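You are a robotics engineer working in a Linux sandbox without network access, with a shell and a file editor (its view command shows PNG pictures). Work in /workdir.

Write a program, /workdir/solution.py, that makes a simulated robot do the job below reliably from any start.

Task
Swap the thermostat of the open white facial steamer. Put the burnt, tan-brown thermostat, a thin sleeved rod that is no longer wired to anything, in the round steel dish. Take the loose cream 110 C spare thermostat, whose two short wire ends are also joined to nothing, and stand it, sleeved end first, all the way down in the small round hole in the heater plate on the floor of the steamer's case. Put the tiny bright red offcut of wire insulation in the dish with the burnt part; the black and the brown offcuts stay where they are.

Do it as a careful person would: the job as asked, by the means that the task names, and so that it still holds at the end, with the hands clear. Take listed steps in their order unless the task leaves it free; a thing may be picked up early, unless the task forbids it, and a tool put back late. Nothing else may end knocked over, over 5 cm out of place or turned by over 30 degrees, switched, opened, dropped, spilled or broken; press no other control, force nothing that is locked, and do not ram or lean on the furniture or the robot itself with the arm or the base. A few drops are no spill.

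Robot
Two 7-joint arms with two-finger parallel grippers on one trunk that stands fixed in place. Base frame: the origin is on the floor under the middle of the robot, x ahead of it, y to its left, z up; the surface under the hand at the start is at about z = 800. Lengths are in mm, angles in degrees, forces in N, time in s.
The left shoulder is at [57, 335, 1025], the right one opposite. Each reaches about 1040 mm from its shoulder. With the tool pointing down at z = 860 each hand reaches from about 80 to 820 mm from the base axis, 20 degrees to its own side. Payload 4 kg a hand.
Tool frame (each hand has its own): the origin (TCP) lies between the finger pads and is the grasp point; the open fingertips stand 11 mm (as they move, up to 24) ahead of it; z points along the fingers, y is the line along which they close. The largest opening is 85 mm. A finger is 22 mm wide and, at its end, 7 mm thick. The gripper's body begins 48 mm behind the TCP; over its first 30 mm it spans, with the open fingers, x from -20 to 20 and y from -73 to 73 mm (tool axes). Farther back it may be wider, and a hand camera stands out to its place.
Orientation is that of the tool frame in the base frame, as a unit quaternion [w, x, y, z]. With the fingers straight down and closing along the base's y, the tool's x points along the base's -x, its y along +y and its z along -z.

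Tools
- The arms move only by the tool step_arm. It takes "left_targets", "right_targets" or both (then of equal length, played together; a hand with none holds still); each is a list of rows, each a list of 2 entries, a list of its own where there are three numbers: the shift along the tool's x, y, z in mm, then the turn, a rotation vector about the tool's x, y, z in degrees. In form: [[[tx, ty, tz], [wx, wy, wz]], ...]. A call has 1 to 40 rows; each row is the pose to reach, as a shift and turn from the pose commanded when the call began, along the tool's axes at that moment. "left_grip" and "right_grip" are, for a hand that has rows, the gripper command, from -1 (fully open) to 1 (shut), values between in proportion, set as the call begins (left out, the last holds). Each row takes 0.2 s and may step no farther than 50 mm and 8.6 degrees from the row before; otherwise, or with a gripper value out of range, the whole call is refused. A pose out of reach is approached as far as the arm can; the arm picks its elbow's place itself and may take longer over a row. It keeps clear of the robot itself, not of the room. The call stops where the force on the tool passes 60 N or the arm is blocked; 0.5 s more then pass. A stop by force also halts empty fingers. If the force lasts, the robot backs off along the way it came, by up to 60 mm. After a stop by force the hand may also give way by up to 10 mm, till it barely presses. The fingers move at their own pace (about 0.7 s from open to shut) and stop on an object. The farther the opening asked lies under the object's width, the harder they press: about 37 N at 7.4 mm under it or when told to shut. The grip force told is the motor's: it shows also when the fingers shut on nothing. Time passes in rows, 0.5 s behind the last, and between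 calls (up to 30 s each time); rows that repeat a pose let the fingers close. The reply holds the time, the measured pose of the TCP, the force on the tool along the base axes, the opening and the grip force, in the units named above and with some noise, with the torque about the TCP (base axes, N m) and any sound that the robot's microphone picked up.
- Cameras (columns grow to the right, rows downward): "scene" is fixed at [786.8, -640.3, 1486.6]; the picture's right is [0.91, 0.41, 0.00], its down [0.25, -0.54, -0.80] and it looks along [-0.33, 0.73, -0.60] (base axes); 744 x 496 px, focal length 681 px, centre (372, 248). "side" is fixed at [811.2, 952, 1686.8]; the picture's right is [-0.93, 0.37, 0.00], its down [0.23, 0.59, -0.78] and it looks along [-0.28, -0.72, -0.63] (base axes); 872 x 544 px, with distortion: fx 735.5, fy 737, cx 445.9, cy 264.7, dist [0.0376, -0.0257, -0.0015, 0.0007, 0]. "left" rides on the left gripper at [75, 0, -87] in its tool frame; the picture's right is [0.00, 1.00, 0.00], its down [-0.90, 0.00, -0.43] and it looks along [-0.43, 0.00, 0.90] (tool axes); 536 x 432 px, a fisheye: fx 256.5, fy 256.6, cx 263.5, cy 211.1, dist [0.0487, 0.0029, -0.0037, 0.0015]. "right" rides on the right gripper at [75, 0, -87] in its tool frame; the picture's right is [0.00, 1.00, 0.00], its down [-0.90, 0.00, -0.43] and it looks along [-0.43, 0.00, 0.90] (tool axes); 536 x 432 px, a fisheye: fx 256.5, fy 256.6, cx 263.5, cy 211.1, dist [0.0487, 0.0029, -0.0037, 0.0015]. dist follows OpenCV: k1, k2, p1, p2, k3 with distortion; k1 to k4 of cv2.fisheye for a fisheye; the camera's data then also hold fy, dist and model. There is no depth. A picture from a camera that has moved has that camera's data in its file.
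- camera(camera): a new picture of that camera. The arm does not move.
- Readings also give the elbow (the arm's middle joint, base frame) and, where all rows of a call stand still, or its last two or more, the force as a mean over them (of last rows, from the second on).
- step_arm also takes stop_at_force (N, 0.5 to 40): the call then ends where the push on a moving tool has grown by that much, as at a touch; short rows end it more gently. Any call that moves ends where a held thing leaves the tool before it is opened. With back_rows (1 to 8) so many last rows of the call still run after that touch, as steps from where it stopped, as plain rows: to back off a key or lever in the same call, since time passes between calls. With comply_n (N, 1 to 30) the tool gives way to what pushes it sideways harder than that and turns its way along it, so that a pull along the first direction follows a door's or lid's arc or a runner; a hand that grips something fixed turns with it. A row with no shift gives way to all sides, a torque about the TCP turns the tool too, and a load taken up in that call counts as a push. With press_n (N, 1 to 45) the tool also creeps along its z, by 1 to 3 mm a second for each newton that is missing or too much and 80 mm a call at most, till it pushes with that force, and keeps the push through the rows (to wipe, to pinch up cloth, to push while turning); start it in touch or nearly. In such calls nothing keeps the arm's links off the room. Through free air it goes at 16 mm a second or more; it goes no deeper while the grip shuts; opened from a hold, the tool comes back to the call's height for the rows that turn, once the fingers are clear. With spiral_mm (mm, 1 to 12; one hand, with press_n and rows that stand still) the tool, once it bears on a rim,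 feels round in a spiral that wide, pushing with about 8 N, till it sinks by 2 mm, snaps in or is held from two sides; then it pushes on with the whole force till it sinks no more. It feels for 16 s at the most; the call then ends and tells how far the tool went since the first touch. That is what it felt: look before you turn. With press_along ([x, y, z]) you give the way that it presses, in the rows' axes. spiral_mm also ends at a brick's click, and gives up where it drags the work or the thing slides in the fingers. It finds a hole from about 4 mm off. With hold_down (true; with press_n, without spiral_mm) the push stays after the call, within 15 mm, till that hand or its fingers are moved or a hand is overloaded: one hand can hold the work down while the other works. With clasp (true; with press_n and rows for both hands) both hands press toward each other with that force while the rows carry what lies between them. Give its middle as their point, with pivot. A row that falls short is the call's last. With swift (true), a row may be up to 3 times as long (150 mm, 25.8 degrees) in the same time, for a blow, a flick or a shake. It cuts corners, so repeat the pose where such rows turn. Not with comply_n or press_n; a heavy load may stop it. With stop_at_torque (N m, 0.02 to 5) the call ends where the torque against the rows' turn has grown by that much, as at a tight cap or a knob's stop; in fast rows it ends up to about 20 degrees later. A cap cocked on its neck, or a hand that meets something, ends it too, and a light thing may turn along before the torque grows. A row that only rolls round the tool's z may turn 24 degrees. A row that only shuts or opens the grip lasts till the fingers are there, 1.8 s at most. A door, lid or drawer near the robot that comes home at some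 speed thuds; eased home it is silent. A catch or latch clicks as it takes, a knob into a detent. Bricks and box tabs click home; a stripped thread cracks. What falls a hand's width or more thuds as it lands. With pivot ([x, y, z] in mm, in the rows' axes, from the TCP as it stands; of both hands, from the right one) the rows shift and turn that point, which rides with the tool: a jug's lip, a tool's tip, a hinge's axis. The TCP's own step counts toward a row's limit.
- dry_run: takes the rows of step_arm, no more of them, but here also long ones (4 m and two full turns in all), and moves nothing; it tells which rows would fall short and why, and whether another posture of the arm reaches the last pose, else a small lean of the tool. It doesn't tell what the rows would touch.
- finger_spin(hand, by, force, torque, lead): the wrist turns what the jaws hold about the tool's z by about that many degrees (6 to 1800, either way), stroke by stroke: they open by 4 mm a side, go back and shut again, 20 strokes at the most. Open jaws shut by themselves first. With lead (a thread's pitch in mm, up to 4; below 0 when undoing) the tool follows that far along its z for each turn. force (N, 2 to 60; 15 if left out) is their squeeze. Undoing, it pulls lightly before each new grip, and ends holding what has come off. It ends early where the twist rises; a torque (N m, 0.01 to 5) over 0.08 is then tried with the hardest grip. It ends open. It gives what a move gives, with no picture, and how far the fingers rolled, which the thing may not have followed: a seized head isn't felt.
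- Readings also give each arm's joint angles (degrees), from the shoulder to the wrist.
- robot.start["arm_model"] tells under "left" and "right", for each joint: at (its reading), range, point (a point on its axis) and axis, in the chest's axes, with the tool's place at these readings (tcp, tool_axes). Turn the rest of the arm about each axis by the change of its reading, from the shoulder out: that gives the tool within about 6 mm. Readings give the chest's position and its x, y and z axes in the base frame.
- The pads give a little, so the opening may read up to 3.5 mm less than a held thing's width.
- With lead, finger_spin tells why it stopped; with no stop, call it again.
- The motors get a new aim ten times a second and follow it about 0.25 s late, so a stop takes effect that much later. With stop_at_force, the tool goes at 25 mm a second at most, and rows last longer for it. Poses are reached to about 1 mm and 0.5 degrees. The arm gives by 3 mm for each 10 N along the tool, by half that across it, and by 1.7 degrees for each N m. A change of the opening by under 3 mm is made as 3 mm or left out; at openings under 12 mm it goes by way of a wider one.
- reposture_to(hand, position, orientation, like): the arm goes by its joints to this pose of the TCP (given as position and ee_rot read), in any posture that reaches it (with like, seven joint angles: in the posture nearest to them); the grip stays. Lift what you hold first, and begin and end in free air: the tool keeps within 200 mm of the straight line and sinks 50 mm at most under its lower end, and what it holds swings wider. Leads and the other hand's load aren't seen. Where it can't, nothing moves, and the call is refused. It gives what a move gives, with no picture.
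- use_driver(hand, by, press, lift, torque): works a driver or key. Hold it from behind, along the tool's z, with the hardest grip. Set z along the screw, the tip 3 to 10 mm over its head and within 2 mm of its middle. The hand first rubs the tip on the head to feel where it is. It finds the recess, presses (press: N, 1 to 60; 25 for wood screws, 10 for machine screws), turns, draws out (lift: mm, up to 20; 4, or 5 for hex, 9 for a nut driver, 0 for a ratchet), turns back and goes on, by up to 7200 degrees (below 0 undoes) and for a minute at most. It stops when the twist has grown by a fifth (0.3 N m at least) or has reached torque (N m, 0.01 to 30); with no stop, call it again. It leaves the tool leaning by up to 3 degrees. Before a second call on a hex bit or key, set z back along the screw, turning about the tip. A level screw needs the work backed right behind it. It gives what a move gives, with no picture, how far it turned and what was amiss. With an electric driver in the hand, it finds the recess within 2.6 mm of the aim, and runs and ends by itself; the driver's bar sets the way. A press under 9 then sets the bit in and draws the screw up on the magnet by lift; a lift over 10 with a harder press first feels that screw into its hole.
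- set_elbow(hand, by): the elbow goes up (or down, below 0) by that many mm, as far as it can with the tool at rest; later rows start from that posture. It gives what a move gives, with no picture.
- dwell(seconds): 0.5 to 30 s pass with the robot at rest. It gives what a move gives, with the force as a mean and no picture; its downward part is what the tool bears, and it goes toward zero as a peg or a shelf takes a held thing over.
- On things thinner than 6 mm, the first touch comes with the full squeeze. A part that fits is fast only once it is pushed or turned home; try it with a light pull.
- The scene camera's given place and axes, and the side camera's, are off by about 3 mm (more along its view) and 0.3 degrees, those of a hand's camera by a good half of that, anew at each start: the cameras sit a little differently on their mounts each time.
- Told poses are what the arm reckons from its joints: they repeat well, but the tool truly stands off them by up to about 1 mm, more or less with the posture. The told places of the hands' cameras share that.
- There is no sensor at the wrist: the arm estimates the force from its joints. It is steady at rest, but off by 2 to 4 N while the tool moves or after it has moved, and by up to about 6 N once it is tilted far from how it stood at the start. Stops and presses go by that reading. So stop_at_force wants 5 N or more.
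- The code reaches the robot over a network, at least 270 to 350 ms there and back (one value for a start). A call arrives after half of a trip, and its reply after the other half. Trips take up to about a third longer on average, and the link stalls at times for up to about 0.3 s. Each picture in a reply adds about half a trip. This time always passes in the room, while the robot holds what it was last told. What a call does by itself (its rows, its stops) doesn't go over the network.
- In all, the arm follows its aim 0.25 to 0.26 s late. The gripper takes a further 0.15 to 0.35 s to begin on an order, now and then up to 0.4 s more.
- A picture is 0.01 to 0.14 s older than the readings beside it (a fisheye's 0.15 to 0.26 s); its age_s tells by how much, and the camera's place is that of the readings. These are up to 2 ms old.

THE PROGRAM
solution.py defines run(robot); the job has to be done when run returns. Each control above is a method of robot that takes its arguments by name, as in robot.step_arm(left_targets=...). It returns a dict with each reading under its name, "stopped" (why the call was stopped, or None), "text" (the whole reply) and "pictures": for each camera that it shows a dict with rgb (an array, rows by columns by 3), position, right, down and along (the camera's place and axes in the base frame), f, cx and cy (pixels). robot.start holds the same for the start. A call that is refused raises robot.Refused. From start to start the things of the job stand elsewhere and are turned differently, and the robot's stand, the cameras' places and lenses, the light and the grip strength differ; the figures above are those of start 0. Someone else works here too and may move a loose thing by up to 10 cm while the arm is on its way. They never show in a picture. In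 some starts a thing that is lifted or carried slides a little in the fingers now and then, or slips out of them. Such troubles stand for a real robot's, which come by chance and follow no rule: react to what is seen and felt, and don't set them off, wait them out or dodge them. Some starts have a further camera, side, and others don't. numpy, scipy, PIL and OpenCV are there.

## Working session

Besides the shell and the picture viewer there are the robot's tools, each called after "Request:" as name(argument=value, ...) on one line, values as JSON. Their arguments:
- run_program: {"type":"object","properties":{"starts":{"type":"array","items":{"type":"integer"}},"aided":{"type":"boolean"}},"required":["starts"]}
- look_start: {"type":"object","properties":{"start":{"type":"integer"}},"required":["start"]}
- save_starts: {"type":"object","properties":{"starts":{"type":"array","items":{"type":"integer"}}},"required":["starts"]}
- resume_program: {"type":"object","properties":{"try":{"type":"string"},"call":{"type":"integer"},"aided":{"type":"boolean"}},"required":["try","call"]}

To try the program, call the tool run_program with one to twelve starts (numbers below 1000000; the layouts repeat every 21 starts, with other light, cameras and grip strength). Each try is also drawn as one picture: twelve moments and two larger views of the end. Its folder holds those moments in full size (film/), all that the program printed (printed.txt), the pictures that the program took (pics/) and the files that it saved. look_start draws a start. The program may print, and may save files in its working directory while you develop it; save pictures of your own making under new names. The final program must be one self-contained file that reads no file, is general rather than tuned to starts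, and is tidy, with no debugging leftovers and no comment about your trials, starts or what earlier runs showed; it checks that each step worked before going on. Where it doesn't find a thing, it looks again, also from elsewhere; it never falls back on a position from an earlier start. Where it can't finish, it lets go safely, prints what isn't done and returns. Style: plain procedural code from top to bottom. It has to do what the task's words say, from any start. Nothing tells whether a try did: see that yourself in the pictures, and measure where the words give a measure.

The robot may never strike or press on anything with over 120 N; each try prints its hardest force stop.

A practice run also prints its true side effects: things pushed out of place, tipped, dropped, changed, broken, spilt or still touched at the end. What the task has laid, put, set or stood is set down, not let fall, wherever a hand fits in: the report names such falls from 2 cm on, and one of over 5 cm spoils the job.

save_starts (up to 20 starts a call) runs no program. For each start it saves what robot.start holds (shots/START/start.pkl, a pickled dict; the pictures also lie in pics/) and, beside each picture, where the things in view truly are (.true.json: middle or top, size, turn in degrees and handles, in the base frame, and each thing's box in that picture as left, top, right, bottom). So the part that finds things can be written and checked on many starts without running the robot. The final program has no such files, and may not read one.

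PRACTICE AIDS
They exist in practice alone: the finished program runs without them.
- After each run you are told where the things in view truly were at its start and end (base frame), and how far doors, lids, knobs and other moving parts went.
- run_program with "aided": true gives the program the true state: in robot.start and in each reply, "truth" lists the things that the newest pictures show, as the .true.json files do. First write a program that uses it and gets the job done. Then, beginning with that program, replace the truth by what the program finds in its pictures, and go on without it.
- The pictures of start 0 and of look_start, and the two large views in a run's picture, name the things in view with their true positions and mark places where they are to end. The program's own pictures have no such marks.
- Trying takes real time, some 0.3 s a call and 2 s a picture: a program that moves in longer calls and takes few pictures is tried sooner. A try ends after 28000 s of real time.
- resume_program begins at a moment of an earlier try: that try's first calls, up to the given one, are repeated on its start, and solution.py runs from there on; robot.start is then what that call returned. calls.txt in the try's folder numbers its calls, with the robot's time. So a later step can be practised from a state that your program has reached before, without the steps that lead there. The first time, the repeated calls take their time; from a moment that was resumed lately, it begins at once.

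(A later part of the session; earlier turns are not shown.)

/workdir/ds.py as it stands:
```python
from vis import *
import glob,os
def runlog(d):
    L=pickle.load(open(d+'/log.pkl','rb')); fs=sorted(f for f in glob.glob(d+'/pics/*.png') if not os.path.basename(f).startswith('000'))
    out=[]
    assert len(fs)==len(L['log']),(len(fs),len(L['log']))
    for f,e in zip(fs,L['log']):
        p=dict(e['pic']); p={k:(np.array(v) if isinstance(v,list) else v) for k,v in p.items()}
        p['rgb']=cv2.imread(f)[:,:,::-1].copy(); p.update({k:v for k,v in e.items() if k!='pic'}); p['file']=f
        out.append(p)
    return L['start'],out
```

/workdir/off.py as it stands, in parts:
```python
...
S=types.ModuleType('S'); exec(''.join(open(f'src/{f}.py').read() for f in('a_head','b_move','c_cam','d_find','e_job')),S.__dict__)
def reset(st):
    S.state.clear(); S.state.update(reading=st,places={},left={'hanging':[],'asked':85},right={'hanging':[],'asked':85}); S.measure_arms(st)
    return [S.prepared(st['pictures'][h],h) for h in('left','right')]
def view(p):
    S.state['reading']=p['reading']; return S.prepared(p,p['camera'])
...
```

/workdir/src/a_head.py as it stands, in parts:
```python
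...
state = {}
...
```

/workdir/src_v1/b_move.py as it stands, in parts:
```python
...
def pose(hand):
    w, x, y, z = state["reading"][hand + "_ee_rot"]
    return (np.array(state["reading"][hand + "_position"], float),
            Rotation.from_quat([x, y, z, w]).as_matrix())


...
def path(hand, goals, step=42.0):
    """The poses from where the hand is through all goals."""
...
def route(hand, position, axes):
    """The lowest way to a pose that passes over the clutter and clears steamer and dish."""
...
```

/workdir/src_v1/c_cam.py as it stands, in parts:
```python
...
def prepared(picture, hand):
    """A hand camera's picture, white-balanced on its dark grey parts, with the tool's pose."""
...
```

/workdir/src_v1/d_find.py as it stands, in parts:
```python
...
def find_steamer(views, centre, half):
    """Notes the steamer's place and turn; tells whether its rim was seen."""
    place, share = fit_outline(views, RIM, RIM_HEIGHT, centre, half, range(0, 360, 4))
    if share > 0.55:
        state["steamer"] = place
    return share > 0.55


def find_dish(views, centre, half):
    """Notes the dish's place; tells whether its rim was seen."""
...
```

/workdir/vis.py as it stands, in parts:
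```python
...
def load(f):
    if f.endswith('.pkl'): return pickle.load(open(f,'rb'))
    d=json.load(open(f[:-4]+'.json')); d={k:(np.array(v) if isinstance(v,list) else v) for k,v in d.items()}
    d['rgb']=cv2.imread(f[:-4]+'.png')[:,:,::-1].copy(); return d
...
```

```bash
cd /workdir && cat src/c_cam.py src/d_find.py; cat src/dev.py
```

```text
# ---------------------------------------------------------------- cameras

def prepared(picture, hand):
    """A hand camera's picture, white-balanced on its dark grey parts, with the tool's pose."""
    rgb = np.asarray(picture["rgb"], np.float32)
    if "white" not in state[hand]:
        grey = rgb[(rgb.max(2) < 120) & (rgb.min(2) > 20)]
        state[hand]["white"] = np.median(grey / grey[:, 1:2], axis=0)
    axes = np.array([picture["right"], picture["down"], picture["along"]], float)
    sine, cosine = np.sin(np.radians(CAMERA_TILT)), np.cos(np.radians(CAMERA_TILT))
    tool = axes.T @ np.array([[0, 1, 0], [-cosine, 0, -sine], [-sine, 0, cosine]])
    position = np.array(picture["position"], float)
    return dict(picture, rgb=rgb / state[hand]["white"], white=state[hand]["white"], axes=axes,
                position=position, tool=tool, tcp=position - tool @ CAMERA_AT, jaws=opening(hand))


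def look(hand):
    return prepared(state["robot"].camera(camera=hand)["pictures"][hand], hand)


def project(view, points):
    """The pixels of points in a fisheye picture."""
    x, y, z = np.moveaxis((points - view["position"]) @ view["axes"].T, -1, 0)
    radius = np.hypot(x, y) + 1e-9
    angle = np.arctan2(radius, z)
    scale = angle * np.polyval([*view["dist"][::-1], 1], np.minimum(angle, 1.4) ** 2) / radius
    return view["cx"] + view["f"] * x * scale, view["cy"] + view["fy"] * y * scale


def colours(view, points):
    """The picture's colours at a grid of points."""
    u, v = project(view, points)
    return np.maximum(cv2.remap(view["rgb"], u.astype(np.float32), v.astype(np.float32),
                                cv2.INTER_CUBIC, borderMode=cv2.BORDER_REPLICATE), 0)


def in_sight(view, points):
    """Which points lie in the picture and are not hidden by the camera's own hand."""
    u, v = project(view, points)
    height, width = view["rgb"].shape[:2]
    inside = ((u > 3) & (u < width - 4) & (v > 3) & (v < height - 4)
              & (np.hypot(u - view["cx"], v - view["cy"]) < 1.08 * view["f"]))
    sight = (points - view["position"]) @ view["tool"]
    at_fingers = (12 - CAMERA_AT[0]) / np.minimum(sight[..., 0], -1e-6)
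    aside = np.abs(sight[..., 1]) * at_fingers
    ahead = CAMERA_AT[2] + sight[..., 2] * at_fingers
    beyond = ahead > 26 - 0.8 * np.maximum(aside - view["jaws"] / 2 - 18, 0)
    between = (aside < 0.33 * view["jaws"]) & (ahead > -22)
    return inside & (beyond | between)


def grid(centre, first, second, halves, grain):
    """Points on a plane; rows run along `first` and columns along `second`."""
    rows, columns = (grain * np.arange(-int(h / grain), int(h / grain) + 1) for h in halves)
    return centre + rows[:, None, None] * first + columns[None, :, None] * second


def level_grid(centre, height, half, grain):
    return grid(np.array([*centre[:2], TABLE + height]), level(0), level(90), (half, half), grain)


def view_pose(hand, target, swing=0.0):
    """A pose in reach from which the hand's camera has the target well ahead of the fingers."""
    heading = azimuth_of(target - state[hand]["shoulder"]) + swing
    for distance in (290, 330, 380, 440):
        for lean in (20, 10, 30, 0, 40, -10, -20):
            axes = frame(heading, lean)
            position = target - distance * frame(heading, lean - 6)[:, 2] - axes @ CAMERA_AT
            if (position[2] > TABLE + 140 and reaches(hand, position, axes)
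                    and clearance(hand, position, axes) > 20):
                return position, axes
    return None


def look_at(hand, target, swing=0.0):
    """Goes to see a place from above; None where the hand cannot."""
    goal = view_pose(hand, np.array([*target[:2], TABLE]), swing)
    if goal is None or not travel(hand, *goal, jaws=None if holding(hand) else JAWS_READY):
        return None
    return look(hand)


# ---------------------------------------------------------------- finding things

def edge_field(views, points, faint):
    """Edge directions on a grid, as doubled angles, averaged over the views that show it."""
    total, count = np.zeros(points.shape[:2], complex), np.zeros(points.shape[:2])
    for view in views:
        shade = cv2.GaussianBlur(np.log(colours(view, points) + 12), (0, 0), 0.8)
        slope = np.gradient(shade, axis=0) + 1j * np.gradient(shade, axis=1)
        seen = in_sight(view, points)
        total += seen * (slope ** 2).mean(2) / ((np.abs(slope) ** 2).mean(2) + faint ** 2)
        count += seen
    return total / np.maximum(count, 1)


def outline_marks(outline):
    """Evenly spaced points of an outline, as complex numbers, and its directions there."""
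    corners = np.append(outline, outline[:1], 0) @ (1, 1j)
    lengths = np.append(0, np.cumsum(np.abs(np.diff(corners))))
    marks = np.interp(np.linspace(0, lengths[-1], 240, endpoint=False), lengths, corners)
    tangents = np.roll(marks, -1) - np.roll(marks, 1)
    return marks, tangents / np.abs(tangents)


def fit_outline(views, outline, height, centre, half, yaws):
    """Where a level outline fits the edges best: (x, y, yaw) and the share that fits."""
    marks, tangents = outline_marks(outline)
    size = np.abs(marks).max()
    points = level_grid(centre, height, half + size, 4.0)
    field, best = edge_field(views, points, 0.06), (-1, None)
    reach = int(size / 4) + 2
    for yaw in yaws:
        spin = np.exp(1j * np.radians(yaw))
        cells = np.round(-marks * spin / 4) + reach * (1 + 1j)
        pattern = np.zeros((2 * reach + 1, 2 * reach + 1), complex)
        np.add.at(pattern, (cells.real.astype(int), cells.imag.astype(int)),
                  -np.conj(tangents * spin) ** 2)
        fit = fftconvolve(field, pattern, "same").real
        peak = np.unravel_index(fit.argmax(), fit.shape)
        if fit[peak] > best[0]:
            best = fit[peak], np.array([*points[peak][:2], yaw])
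    points = level_grid(best[1], height, size + 20, 2.0)
    field, corner = edge_field(views, points, 0.05), points[0, 0, :2] @ (1, 1j)

    def misfits(place):
        spin = np.exp(1j * np.radians(place[2]))
        cells = (marks * spin + place[0] + 1j * place[1] - corner) / 2
        found = map_coordinates(field, [cells.real, cells.imag], order=1)
        return (found * np.conj(tangents * spin) ** 2).real

    place = minimize(lambda p: misfits(p).mean(), best[1], method="Nelder-Mead", options=dict(
        initial_simplex=best[1] + np.vstack([np.zeros(3), 3 * np.eye(3)]), xatol=0.05)).x
    return place, -misfits(place).sum() / max(np.count_nonzero(misfits(place)), 0.7 * len(marks))


def find_steamer(views, centre, half):
    """Notes the steamer's place and turn; tells whether its rim was seen."""
    place, share = fit_outline(views, RIM, RIM_HEIGHT, centre, half, range(0, 360, 4))
    if share > 0.55:
        state["steamer"] = place
    return share > 0.55


def find_dish(views, centre, half):
    """Notes the dish's place; tells whether its rim was seen."""
    rim = np.array([DISH_RADIUS * level(a)[:2] for a in range(0, 360, 6)])
    place, share = fit_outline(views, rim, DISH_HEIGHT, centre, half, [0])
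    if share > 0.58:
        state["dish"] = place[:2]
    return share > 0.58


def behind_steamer(view, point):
    """Whether the line of sight to a point meets the steamer."""
    shares = np.linspace(0, RIM_HEIGHT, 8) / (view["position"][2] - TABLE)
    sight = point + shares[:, None] * (view["position"] - point)
    return outside(sight, on_steamer(RIM)).min() < 0


def find_things(view, kind, centre, half, rest=GROUND):
    """Bars of the kind's size and colour that lie at about the height `rest`.

    Each is (doubt, middle, direction), the least doubtful first. Far from the camera a thin
    thing blurs into the ground and in glare it turns white, so the bounds widen with both.
    """
    grain = 0.5 if half < 150 else 1.0
    points = level_grid(centre, rest + kind["width"] / 2, half, grain)
    image, seen = colours(view, points), in_sight(view, points)
    shade = cv2.GaussianBlur(np.log(image + 10) @ np.float32(kind["tint"]), (0, 0), 0.7 / grain)
    span = int((kind["width"] + 9) / grain) | 1
    relief = cv2.morphologyEx(shade, cv2.MORPH_TOPHAT, np.ones((span, span), np.uint8))
    inner = cv2.erode(np.uint8(seen), np.ones((3, 3), np.uint8), borderValue=0) > 0
    glare, found = (image * view["white"]).max(2) > 238, []
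    for threshold in kind["levels"]:
        mask = np.uint8((relief > threshold) & seen)
        _, labels, boxes, _ = cv2.connectedComponentsWithStats(mask)
        areas, usual = boxes[:, 4] * grain ** 2, kind["length"] * kind["width"]
        for label in np.flatnonzero((areas > 0.4 * usual) & (areas < 2 * usual + 130)):
            left, top, width, height = boxes[label, :4]
            box = np.s_[top:top + height, left:left + width]
            part = labels[box] == label
            spots, weights = points[box][part], relief[box][part]
            middle = spots.mean(0)
            spread, directions = np.linalg.eigh(np.cov(spots[:, :2].T))
            thickness, length = np.sqrt(12 * np.abs(spread))
            shades = image[box][part][np.argsort(np.where(glare[box][part], 0, -weights))]
            red, green, blue = shades[:len(shades) // 3].mean(0) + 1
            warm, yellow = np.log(red / blue), np.log(green / blue)
            slack = np.clip((np.linalg.norm(middle - view["position"]) - 210) / 600, 0, 0.45)
            paled = slack + glare[box][part].mean()
            if (inner[box][part].all() and abs(length - kind["length"]) < 6 + 6 * slack
                    and kind["width"] * 0.55 < thickness < kind["width"] + 4 + 6 * slack
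                    and areas[label] > 0.8 * length * thickness
                    and 0.35 < threshold / weights.max() < 0.8
                    and kind["warm"][0] * (1 - slack) < warm < kind["warm"][1] * (1 + slack)
                    and kind["yellow"][0] - 0.15 * paled < yellow < kind["yellow"][1]
                    and not behind_steamer(view, middle)):
                doubt = (abs(length - kind["length"]) / 12 + slack
                         + abs(yellow - np.mean(kind["yellow"])) / np.ptp(kind["yellow"])
                         - min(weights.max() / kind["levels"][-1], 1.3))
                found.append((doubt, middle, np.array([*directions[:, 1], 0])))
    return distinct(found)


def distinct(things):
    """The least doubtful of the things at each place, in order."""
    things = sorted(things, key=lambda thing: thing[0])
    return [thing for index, thing in enumerate(things)
            if all(np.linalg.norm(thing[1] - better[1]) > 18 for better in things[:index])]


def wire_side(view, middle, direction):
    """The direction from the middle of a lying thermostat to its wire ends."""
    marks = []
    for way in (direction, -direction):
        points = grid(middle + 31 * way, way, np.cross(UP, way), (5, 7), 0.5)
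        shade = np.log(colours(view, points).mean(2) + 10)
        relief = shade - cv2.blur(shade, (11, 1))
        marks.append(np.abs(cv2.blur(relief, (1, 9))[:, 6:-6]).mean())
    return direction if marks[0] > marks[1] else -direction


def sleeve_end(view, middle, way):
    """Where the cream sleeve ends on the line from its middle along `way`, or None."""
    points = grid(middle + SLEEVE / 2 * way, way, unit(np.cross(way, view["position"] - middle)),
                  (19, 6), 0.5)
    shade = cv2.blur(np.log(colours(view, points)[..., 1] + 10), (7, 5))
    drop = (shade[:-8] - shade[8:]) * (shade[:-8] > shade.max() - 0.7)
    row, column = np.unravel_index(drop.argmax(), drop.shape)
    if drop[row, column] < 0.3:
        return None
    sight = unit(view["position"] - middle)
    end_face = ROD_RADIUS * abs(sight @ way) / np.linalg.norm(np.cross(sight, way))
    return points[row + 4, points.shape[1] // 2] - end_face * way


def disc_contrast(shade, grain, inner, outer):
    """For each cell, the mean of a disc about it less the mean of a ring about that."""
    reach = int(outer[1] / grain)
    radius = grain * np.hypot(*np.mgrid[-reach:reach + 1, -reach:reach + 1])
    disc, ring = radius < inner, (radius > outer[0]) & (radius < outer[1])
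    return cv2.filter2D(shade, -1, disc / disc.sum() - ring / ring.sum())


def find_hole(view, near):
    """The middle of the black mouth of the hole, or None."""
    points = level_grid(near, HOLE_HEIGHT, 18, 0.25)
    shade = colours(view, points)[..., :2].mean(2)
    brass = np.median(shade)
    contrast = disc_contrast(np.minimum(shade / brass, 0.9), 0.25, HOLE_RADIUS - 0.3, (5.3, 7.5))
    contrast[~in_sight(view, points) | (np.linalg.norm(points - near, axis=2) > 10)] = 0
    cell = np.unravel_index(contrast.argmin(), contrast.shape)
    return points[cell] if contrast[cell] < -0.38 else None


def find_hanging_end(view, near, way):
    """The middle of the sleeve's lower end on a rod that points along `way` from the fingers."""
    aside = view["tool"][:, 1]
    points = grid(near, np.cross(aside, way), aside, (22, 10), 0.25)
    shade = np.log(colours(view, points)[..., 1:].mean(2) + 15)
    ahead, across = 0.25 * np.mgrid[-26:27, -26:27]
    radius = np.where(ahead > 0, np.hypot(ahead, across), np.abs(across)) + 9 * (ahead < -2)
    body, rim = radius < ROD_RADIUS - 0.5, (radius > ROD_RADIUS + 0.2) & (radius < ROD_RADIUS + 2.7)
    contrast = cv2.filter2D(shade, -1, body / body.sum() - rim / rim.sum())
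    contrast[~in_sight(view, points + ROD_RADIUS * np.cross(aside, way))
             | (np.abs((points - view["tcp"]) @ aside) > 3.5)] = 0
    cell = np.unravel_index(contrast.argmax(), contrast.shape)
    return points[cell] if contrast[cell] > 0.45 else None


def hole_filled(view, hole):
    """Whether the light end of a sleeve stands where the black hole was."""
    points = level_grid(hole, HOLE_HEIGHT - HOLE_DEPTH + CAP + SLEEVE, 18, 0.25)
    shade = colours(view, points)[..., 1:].mean(2)
    over_hole = np.linalg.norm(points[..., :2] - hole[:2], axis=2) < 3
    return np.quantile(shade[over_hole], 0.4) > 1.3 * np.median(shade)


# ================= development wrapper =================
import pickle as _pk, traceback as _tb, builtins as _bi
_run=run
TRUTH={}
LOG=[]
_F=open('trace.txt','w')
def _t(*a): _bi.print(*a,file=_F,flush=True)
def _r(x,n=1):
    if isinstance(x,dict): return x.get('name','{}')
    if isinstance(x,(tuple,list)): return '('+','.join(_r(y,n) for y in x)+')'
    if isinstance(x,np.ndarray): return str(np.round(x,n).tolist()) if x.size<5 else '[..]'
    if isinstance(x,(float,np.floating)): return str(round(float(x),2))
    return str(x)
def _trace(name):
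    f=globals()[name]
    def g(*a,**k):
        r=f(*a,**k); _t('    >',name,*[_r(x) for x in a if isinstance(x,str) or (isinstance(x,dict) and 'tint' in x)],'=',_r(r)); return r
    globals()[name]=g
for _n in ('fit_outline','spot','sleeve_end','find_hole','measure_tip','hole_filled','pinch','lower','carry_to_dish','pass_spare','insert_spare','lay_down','swing_flat','feel_into_hole','let_go','brush','push_dish_from'):
    if _n in globals(): _trace(_n)
class _Proxy:
    def __init__(s,r): s.r=r; s.start=r.start; s.Refused=r.Refused; s.n=0; s.note(r.start)
    def note(s,r):
        for t in r.get('truth') or []:
            if t['name']=='insulation offcut' and t['name'] in TRUTH and t['centre'][1]<-380: continue
            o=TRUTH.get(t['name']); TRUTH[t['name']]=t
            if o and t['name'] in('steel parts dish','facial steamer','red wire splice') and np.linalg.norm(np.subtract(o['centre'],t['centre']))>2: _t('    TRUTH moved',t['name'],o['centre'],t['centre'])
    def __getattr__(s,k):
        f=getattr(s.r,k)
        def g(**a):
            who='<'.join([x.name for x in _tb.extract_stack()[-2::-1] if x.name not in('command','play','g','_fault','run','_run','<module>','_run_code','_run_module_as_main','<listcomp>')][:3])
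            r=(_fault(s,k,f,a,who) if _PLAN else f(**a)); s.n+=1; s.note(r)
            if k=='camera':
                c=a['camera']; d=dict(r['pictures'][c]); rgb=d.pop('rgb')
                LOG.append(dict(n=s.n,camera=c,pic=d,who=who,truth=r.get('truth'),known=dict(TRUTH),reading={x:y for x,y in state['reading'].items() if x not in('pictures','truth','arm_model')},tag=who))
                _t(f'[{s.n}] cam#{len(LOG)-1} {c} {who}')
                for t in r.get('truth') or []:
                    if t['name'] in('spare thermostat','burnt thermostat','insulation offcut'):
                        for h in SIDE:
                            p,R=pose(h); q=R.T@(np.array(t['centre'])-p)
                            if holding(h) and np.linalg.norm(q)<70: _t('    TRUTH in',h,t['name'],_r(q),t['yaw'],t['tilt'])
            else:
                hs=[h for h in('left','right') if h+'_targets' in a] or [a.get('hand','right')]
                ex=[l[:90] for l in r['text'].split('\n') if not any(l.startswith(x) for x in('time','left_','right_','chest','left joints allow','right joints allow'))]
                ex=['TOUCH' if 'changed by as much' in l or 'changed by as m' in l else l for l in ex]
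                _t(f"[{s.n}] t={r.get('time')} {who}",*[f"{h[0].upper()}{r.get(h+'_position')} o={r.get(h+'_opening')} Fz={r.get(h+'_ft_force')[2]}" for h in hs],ex or '')
            return r
        return g
_PLAN=[]
def run(robot):
    if '_FAULTS' in globals(): _PLAN.extend(_FAULTS.get(str(round(robot.start['left_position'][0]))+','+str(round(robot.start['right_position'][2])),[])); _t('    > PLAN',_PLAN)
    try: _run(_Proxy(robot))
    finally:
        _pk.dump(dict(log=LOG,start={k:v for k,v in robot.start.items()}),open('log.pkl','wb'))
```

```bash
cd /workdir && cmp solution.py final_v2.py && echo "solution.py == final_v2.py"
cat off.py | head -40; ls runs | grep -c . ; ls runs | grep -E '^(016|020)_' | head -30; grep -h "route\|travel<carry_to_dish" runs/020_start40117/trace.txt | head
```

```text
solution.py == final_v2.py
from ds import *
import types,time
S=types.ModuleType('S'); exec(''.join(open(f'src/{f}.py').read() for f in('a_head','b_move','c_cam','d_find','e_job')),S.__dict__)
def reset(st):
    S.state.clear(); S.state.update(reading=st,places={},left={'hanging':[],'asked':85},right={'hanging':[],'asked':85}); S.measure_arms(st)
    return [S.prepared(st['pictures'][h],h) for h in('left','right')]
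def view(p):
    S.state['reading']=p['reading']; return S.prepared(p,p['camera'])
np.set_printoptions(precision=1,suppress=True,linewidth=200)
135
016_start121
016_start19
016_start20
016_start222
016_start323
016_start424
016_start525
016_start626
020_start106385
020_start217496
020_start328507
020_start40117
020_start439618
020_start52230
020_start540729
020_start63841
020_start651830
020_start77452
020_start81963
020_start95274
[14] t=40.4 travel<carry_to_dish<put_in_dish L[390.4, 108.0, 883.6] o=6.8 Fz=0.5 
[63] t=140.9 travel<carry_to_dish<put_in_dish R[418.3, 46.5, 883.2] o=16.0 Fz=-0.2 
```

```bash
cd /workdir && cat ds.py | head -40; ls shots | tr '\n' ' '; python3 - <<'E'
import json,glob
f=sorted(glob.glob('shots/1000/**/*.true.json',recursive=True)); print(f)
d=json.load(open(f[0])); print(type(d)); 
x=d if isinstance(d,list) else d.get('things',d)
print(x[:2] if isinstance(x,list) else x)
E
```

```text
from vis import *
import glob,os
def runlog(d):
    L=pickle.load(open(d+'/log.pkl','rb')); fs=sorted(f for f in glob.glob(d+'/pics/*.png') if not os.path.basename(f).startswith('000'))
    out=[]
    assert len(fs)==len(L['log']),(len(fs),len(L['log']))
    for f,e in zip(fs,L['log']):
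        p=dict(e['pic']); p={k:(np.array(v) if isinstance(v,list) else v) for k,v in p.items()}
        p['rgb']=cv2.imread(f)[:,:,::-1].copy(); p.update({k:v for k,v in e.items() if k!='pic'}); p['file']=f
        out.append(p)
    return L['start'],out
0 1 10 1000 1001 1002 1003 1004 1005 1006 1007 1008 1009 1010 1011 1012 1013 1014 1015 1016 1017 1018 1019 11 12 13 14 15 16 17 18 19 2 20 3 4 5 6 7 8 9 ['shots/1000/pics/000_left.true.json', 'shots/1000/pics/000_right.true.json', 'shots/1000/pics/000_scene.true.json', 'shots/1000/pics/000_side.true.json']
<class 'dict'>
[{'name': 'burnt thermostat', 'centre': [769.0, 220.0, 809.0], 'size': [7.0, 7.0, 62.0], 'yaw': -90.0, 'tilt': 90, 'foot_top_z': [805.0, 812.0], 'box': [255, 292, 259, 316]}, {'name': 'steel parts dish', 'centre': [398.0, 156.0, 821.0], 'size': [150.0, 146.0, 42.0], 'yaw': 173.0, 'tilt': 0, 'foot_top_z': [800.0, 842.0], 'box': [131, 16, 262, 149]}]
```

```bash
cd /workdir && cat > t21.py <<'E'
from off import *
import glob,pickle,sys
# replay: the pose after the pinch's lift and the carry's goal, from dev logs -> height of the load over the dish floor
import re
for d in sorted(glob.glob('runs/0[12][0-9]_start*')):
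    if not re.search(r'runs/(014|016|020)_',d): continue
    try: L=pickle.load(open(d+'/log.pkl','rb'))
    except Exception as e: continue
    log=L['log']; st=L['start']
    V=reset(st)
    S.state['dish_pushed']=0
    vs=[S.prepared({**e['pic'],'rgb':None} ,e['camera']) if False else None for e in log[:0]]
    out=[]
    # fixtures from the saved pictures
    st2,pics=runlog(d)
    views=V+[view(p) for p in pics[:2]]
    if not S.find_steamer(views[-2:],(600,0),450) or not (S.find_dish(views,(550,0),560) or S.find_dish(views[-2:],(550,0),560)): print(d,'no fixtures'); continue
    for i,p in enumerate(pics):
        if p['who'].startswith('look<carry_to_dish') and pics[i-1]['who'].startswith('look<take'):
            h=p['camera']; goal=None
            S.state['reading']=p['reading']; goal=S.pose(h)
            S.state['reading']=pics[i-1]['reading']
            poses=S.route(h,*goal); poses=S.path(h,poses,6)
            hs=[(q+24*r[:,2]) for q,r in poses]
            over=[t[2]-814.5 for t in hs if np.linalg.norm(t[:2]-S.state['dish'])<74]
            out.append((round(max(t[2]-800 for t in hs)),round(max(over))))
    print(d,S.state['dish'].round(),out)
E
python3 t21.py 2>&1 | tail -40
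```

```text
runs/014_start11 [363. 368.] [(59, 44), (59, 44)]
runs/014_start12 [329.  10.] [(59, 44), (59, 45)]
runs/014_start13 [399. 157.] [(60, 45), (60, 45)]
runs/014_start14 [355. 205.] [(59, 43), (58, 44)]
runs/014_start15 [352. 300.] [(60, 45), (59, 43)]
runs/014_start16 [333. 368.] [(60, 45), (60, 45)]
runs/014_start17 [351. 261.] [(60, 46), (60, 45)]
runs/014_start18 [324. -37.] [(60, 45), (60, 44)]
runs/016_start121 [330. 370.] [(59, 43), (60, 46)]
runs/016_start19 [359. 139.] [(59, 44), (59, 44)]
runs/016_start20 [326. 317.] [(59, 44), (58, 43)]
runs/016_start222 [328.   9.] [(60, 44), (60, 45)]
runs/016_start323 [331. 135.] [(59, 44), (59, 45)]
Traceback (most recent call last):
  File "/workdir/t21.py", line 26, in <module>
    out.append((round(max(t[2]-800 for t in hs)),round(max(over))))
                                                       ~~~^^^^^^
ValueError: max() iterable argument is empty
```

```bash
cd /workdir && sed -i 's/round(max(over))/round(max(over,default=-1))/' t21.py && python3 t21.py 2>&1 | tail -16; cmp solution.py final_v2.py && echo same; python3 -m pyflakes solution.py; grep -n "^import\|^from\|open(\|truth\|print(" solution.py; grep -c "#" solution.py; grep -il "stopped:\|not done" runs/03[456]_*/printed.txt
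```

```text
runs/016_start323 [331. 135.] [(59, 44), (59, 45)]
runs/016_start424 [331. 396.] [(59, -1)]
runs/016_start525 [406. 109.] [(59, 44), (59, 45)]
runs/016_start626 [354. 265.] [(59, 43), (60, 46)]
runs/020_start106385 [324. 322.] [(60, 46), (61, 47)]
runs/020_start217496 [324. 319.] [(59, 44), (59, 45)]
runs/020_start328507 [330. 390.] [(59, 44), (61, 47)]
runs/020_start40117 [416.  89.] [(60, 45), (59, 45)]
runs/020_start439618 [331. 390.] [(60, 45), (60, 46)]
runs/020_start52230 [360. 373.] [(60, 45), (58, 44)]
runs/020_start540729 [405. 112.] [(60, 46), (59, 44)]
runs/020_start63841 [358.  29.] [(59, 43), (59, 44)]
runs/020_start651830 [364. 362.] [(60, 45), (59, 43)]
runs/020_start77452 [330. 394.] [(59, 44), (59, 45)]
runs/020_start81963 [403. 113.] [(59, 45), (59, 45)]
runs/020_start95274 [324. -41.] [(59, 45), (59, 45)]
same
9:from itertools import cycle
11:import cv2
12:import numpy as np
13:from scipy.ndimage import map_coordinates
14:from scipy.optimize import minimize
15:from scipy.signal import fftconvolve
16:from scipy.spatial.transform import Rotation
1210:        print("Done: burnt thermostat and red offcut in the dish, spare in the hole.")
1212:        print(f"Stopped: {trouble}. Not done: {'; '.join(to_do)}.")
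1219:            print(f"The {hand} hand could not be cleared: {trouble}")
31
python3.13: No module named pyflakes
```

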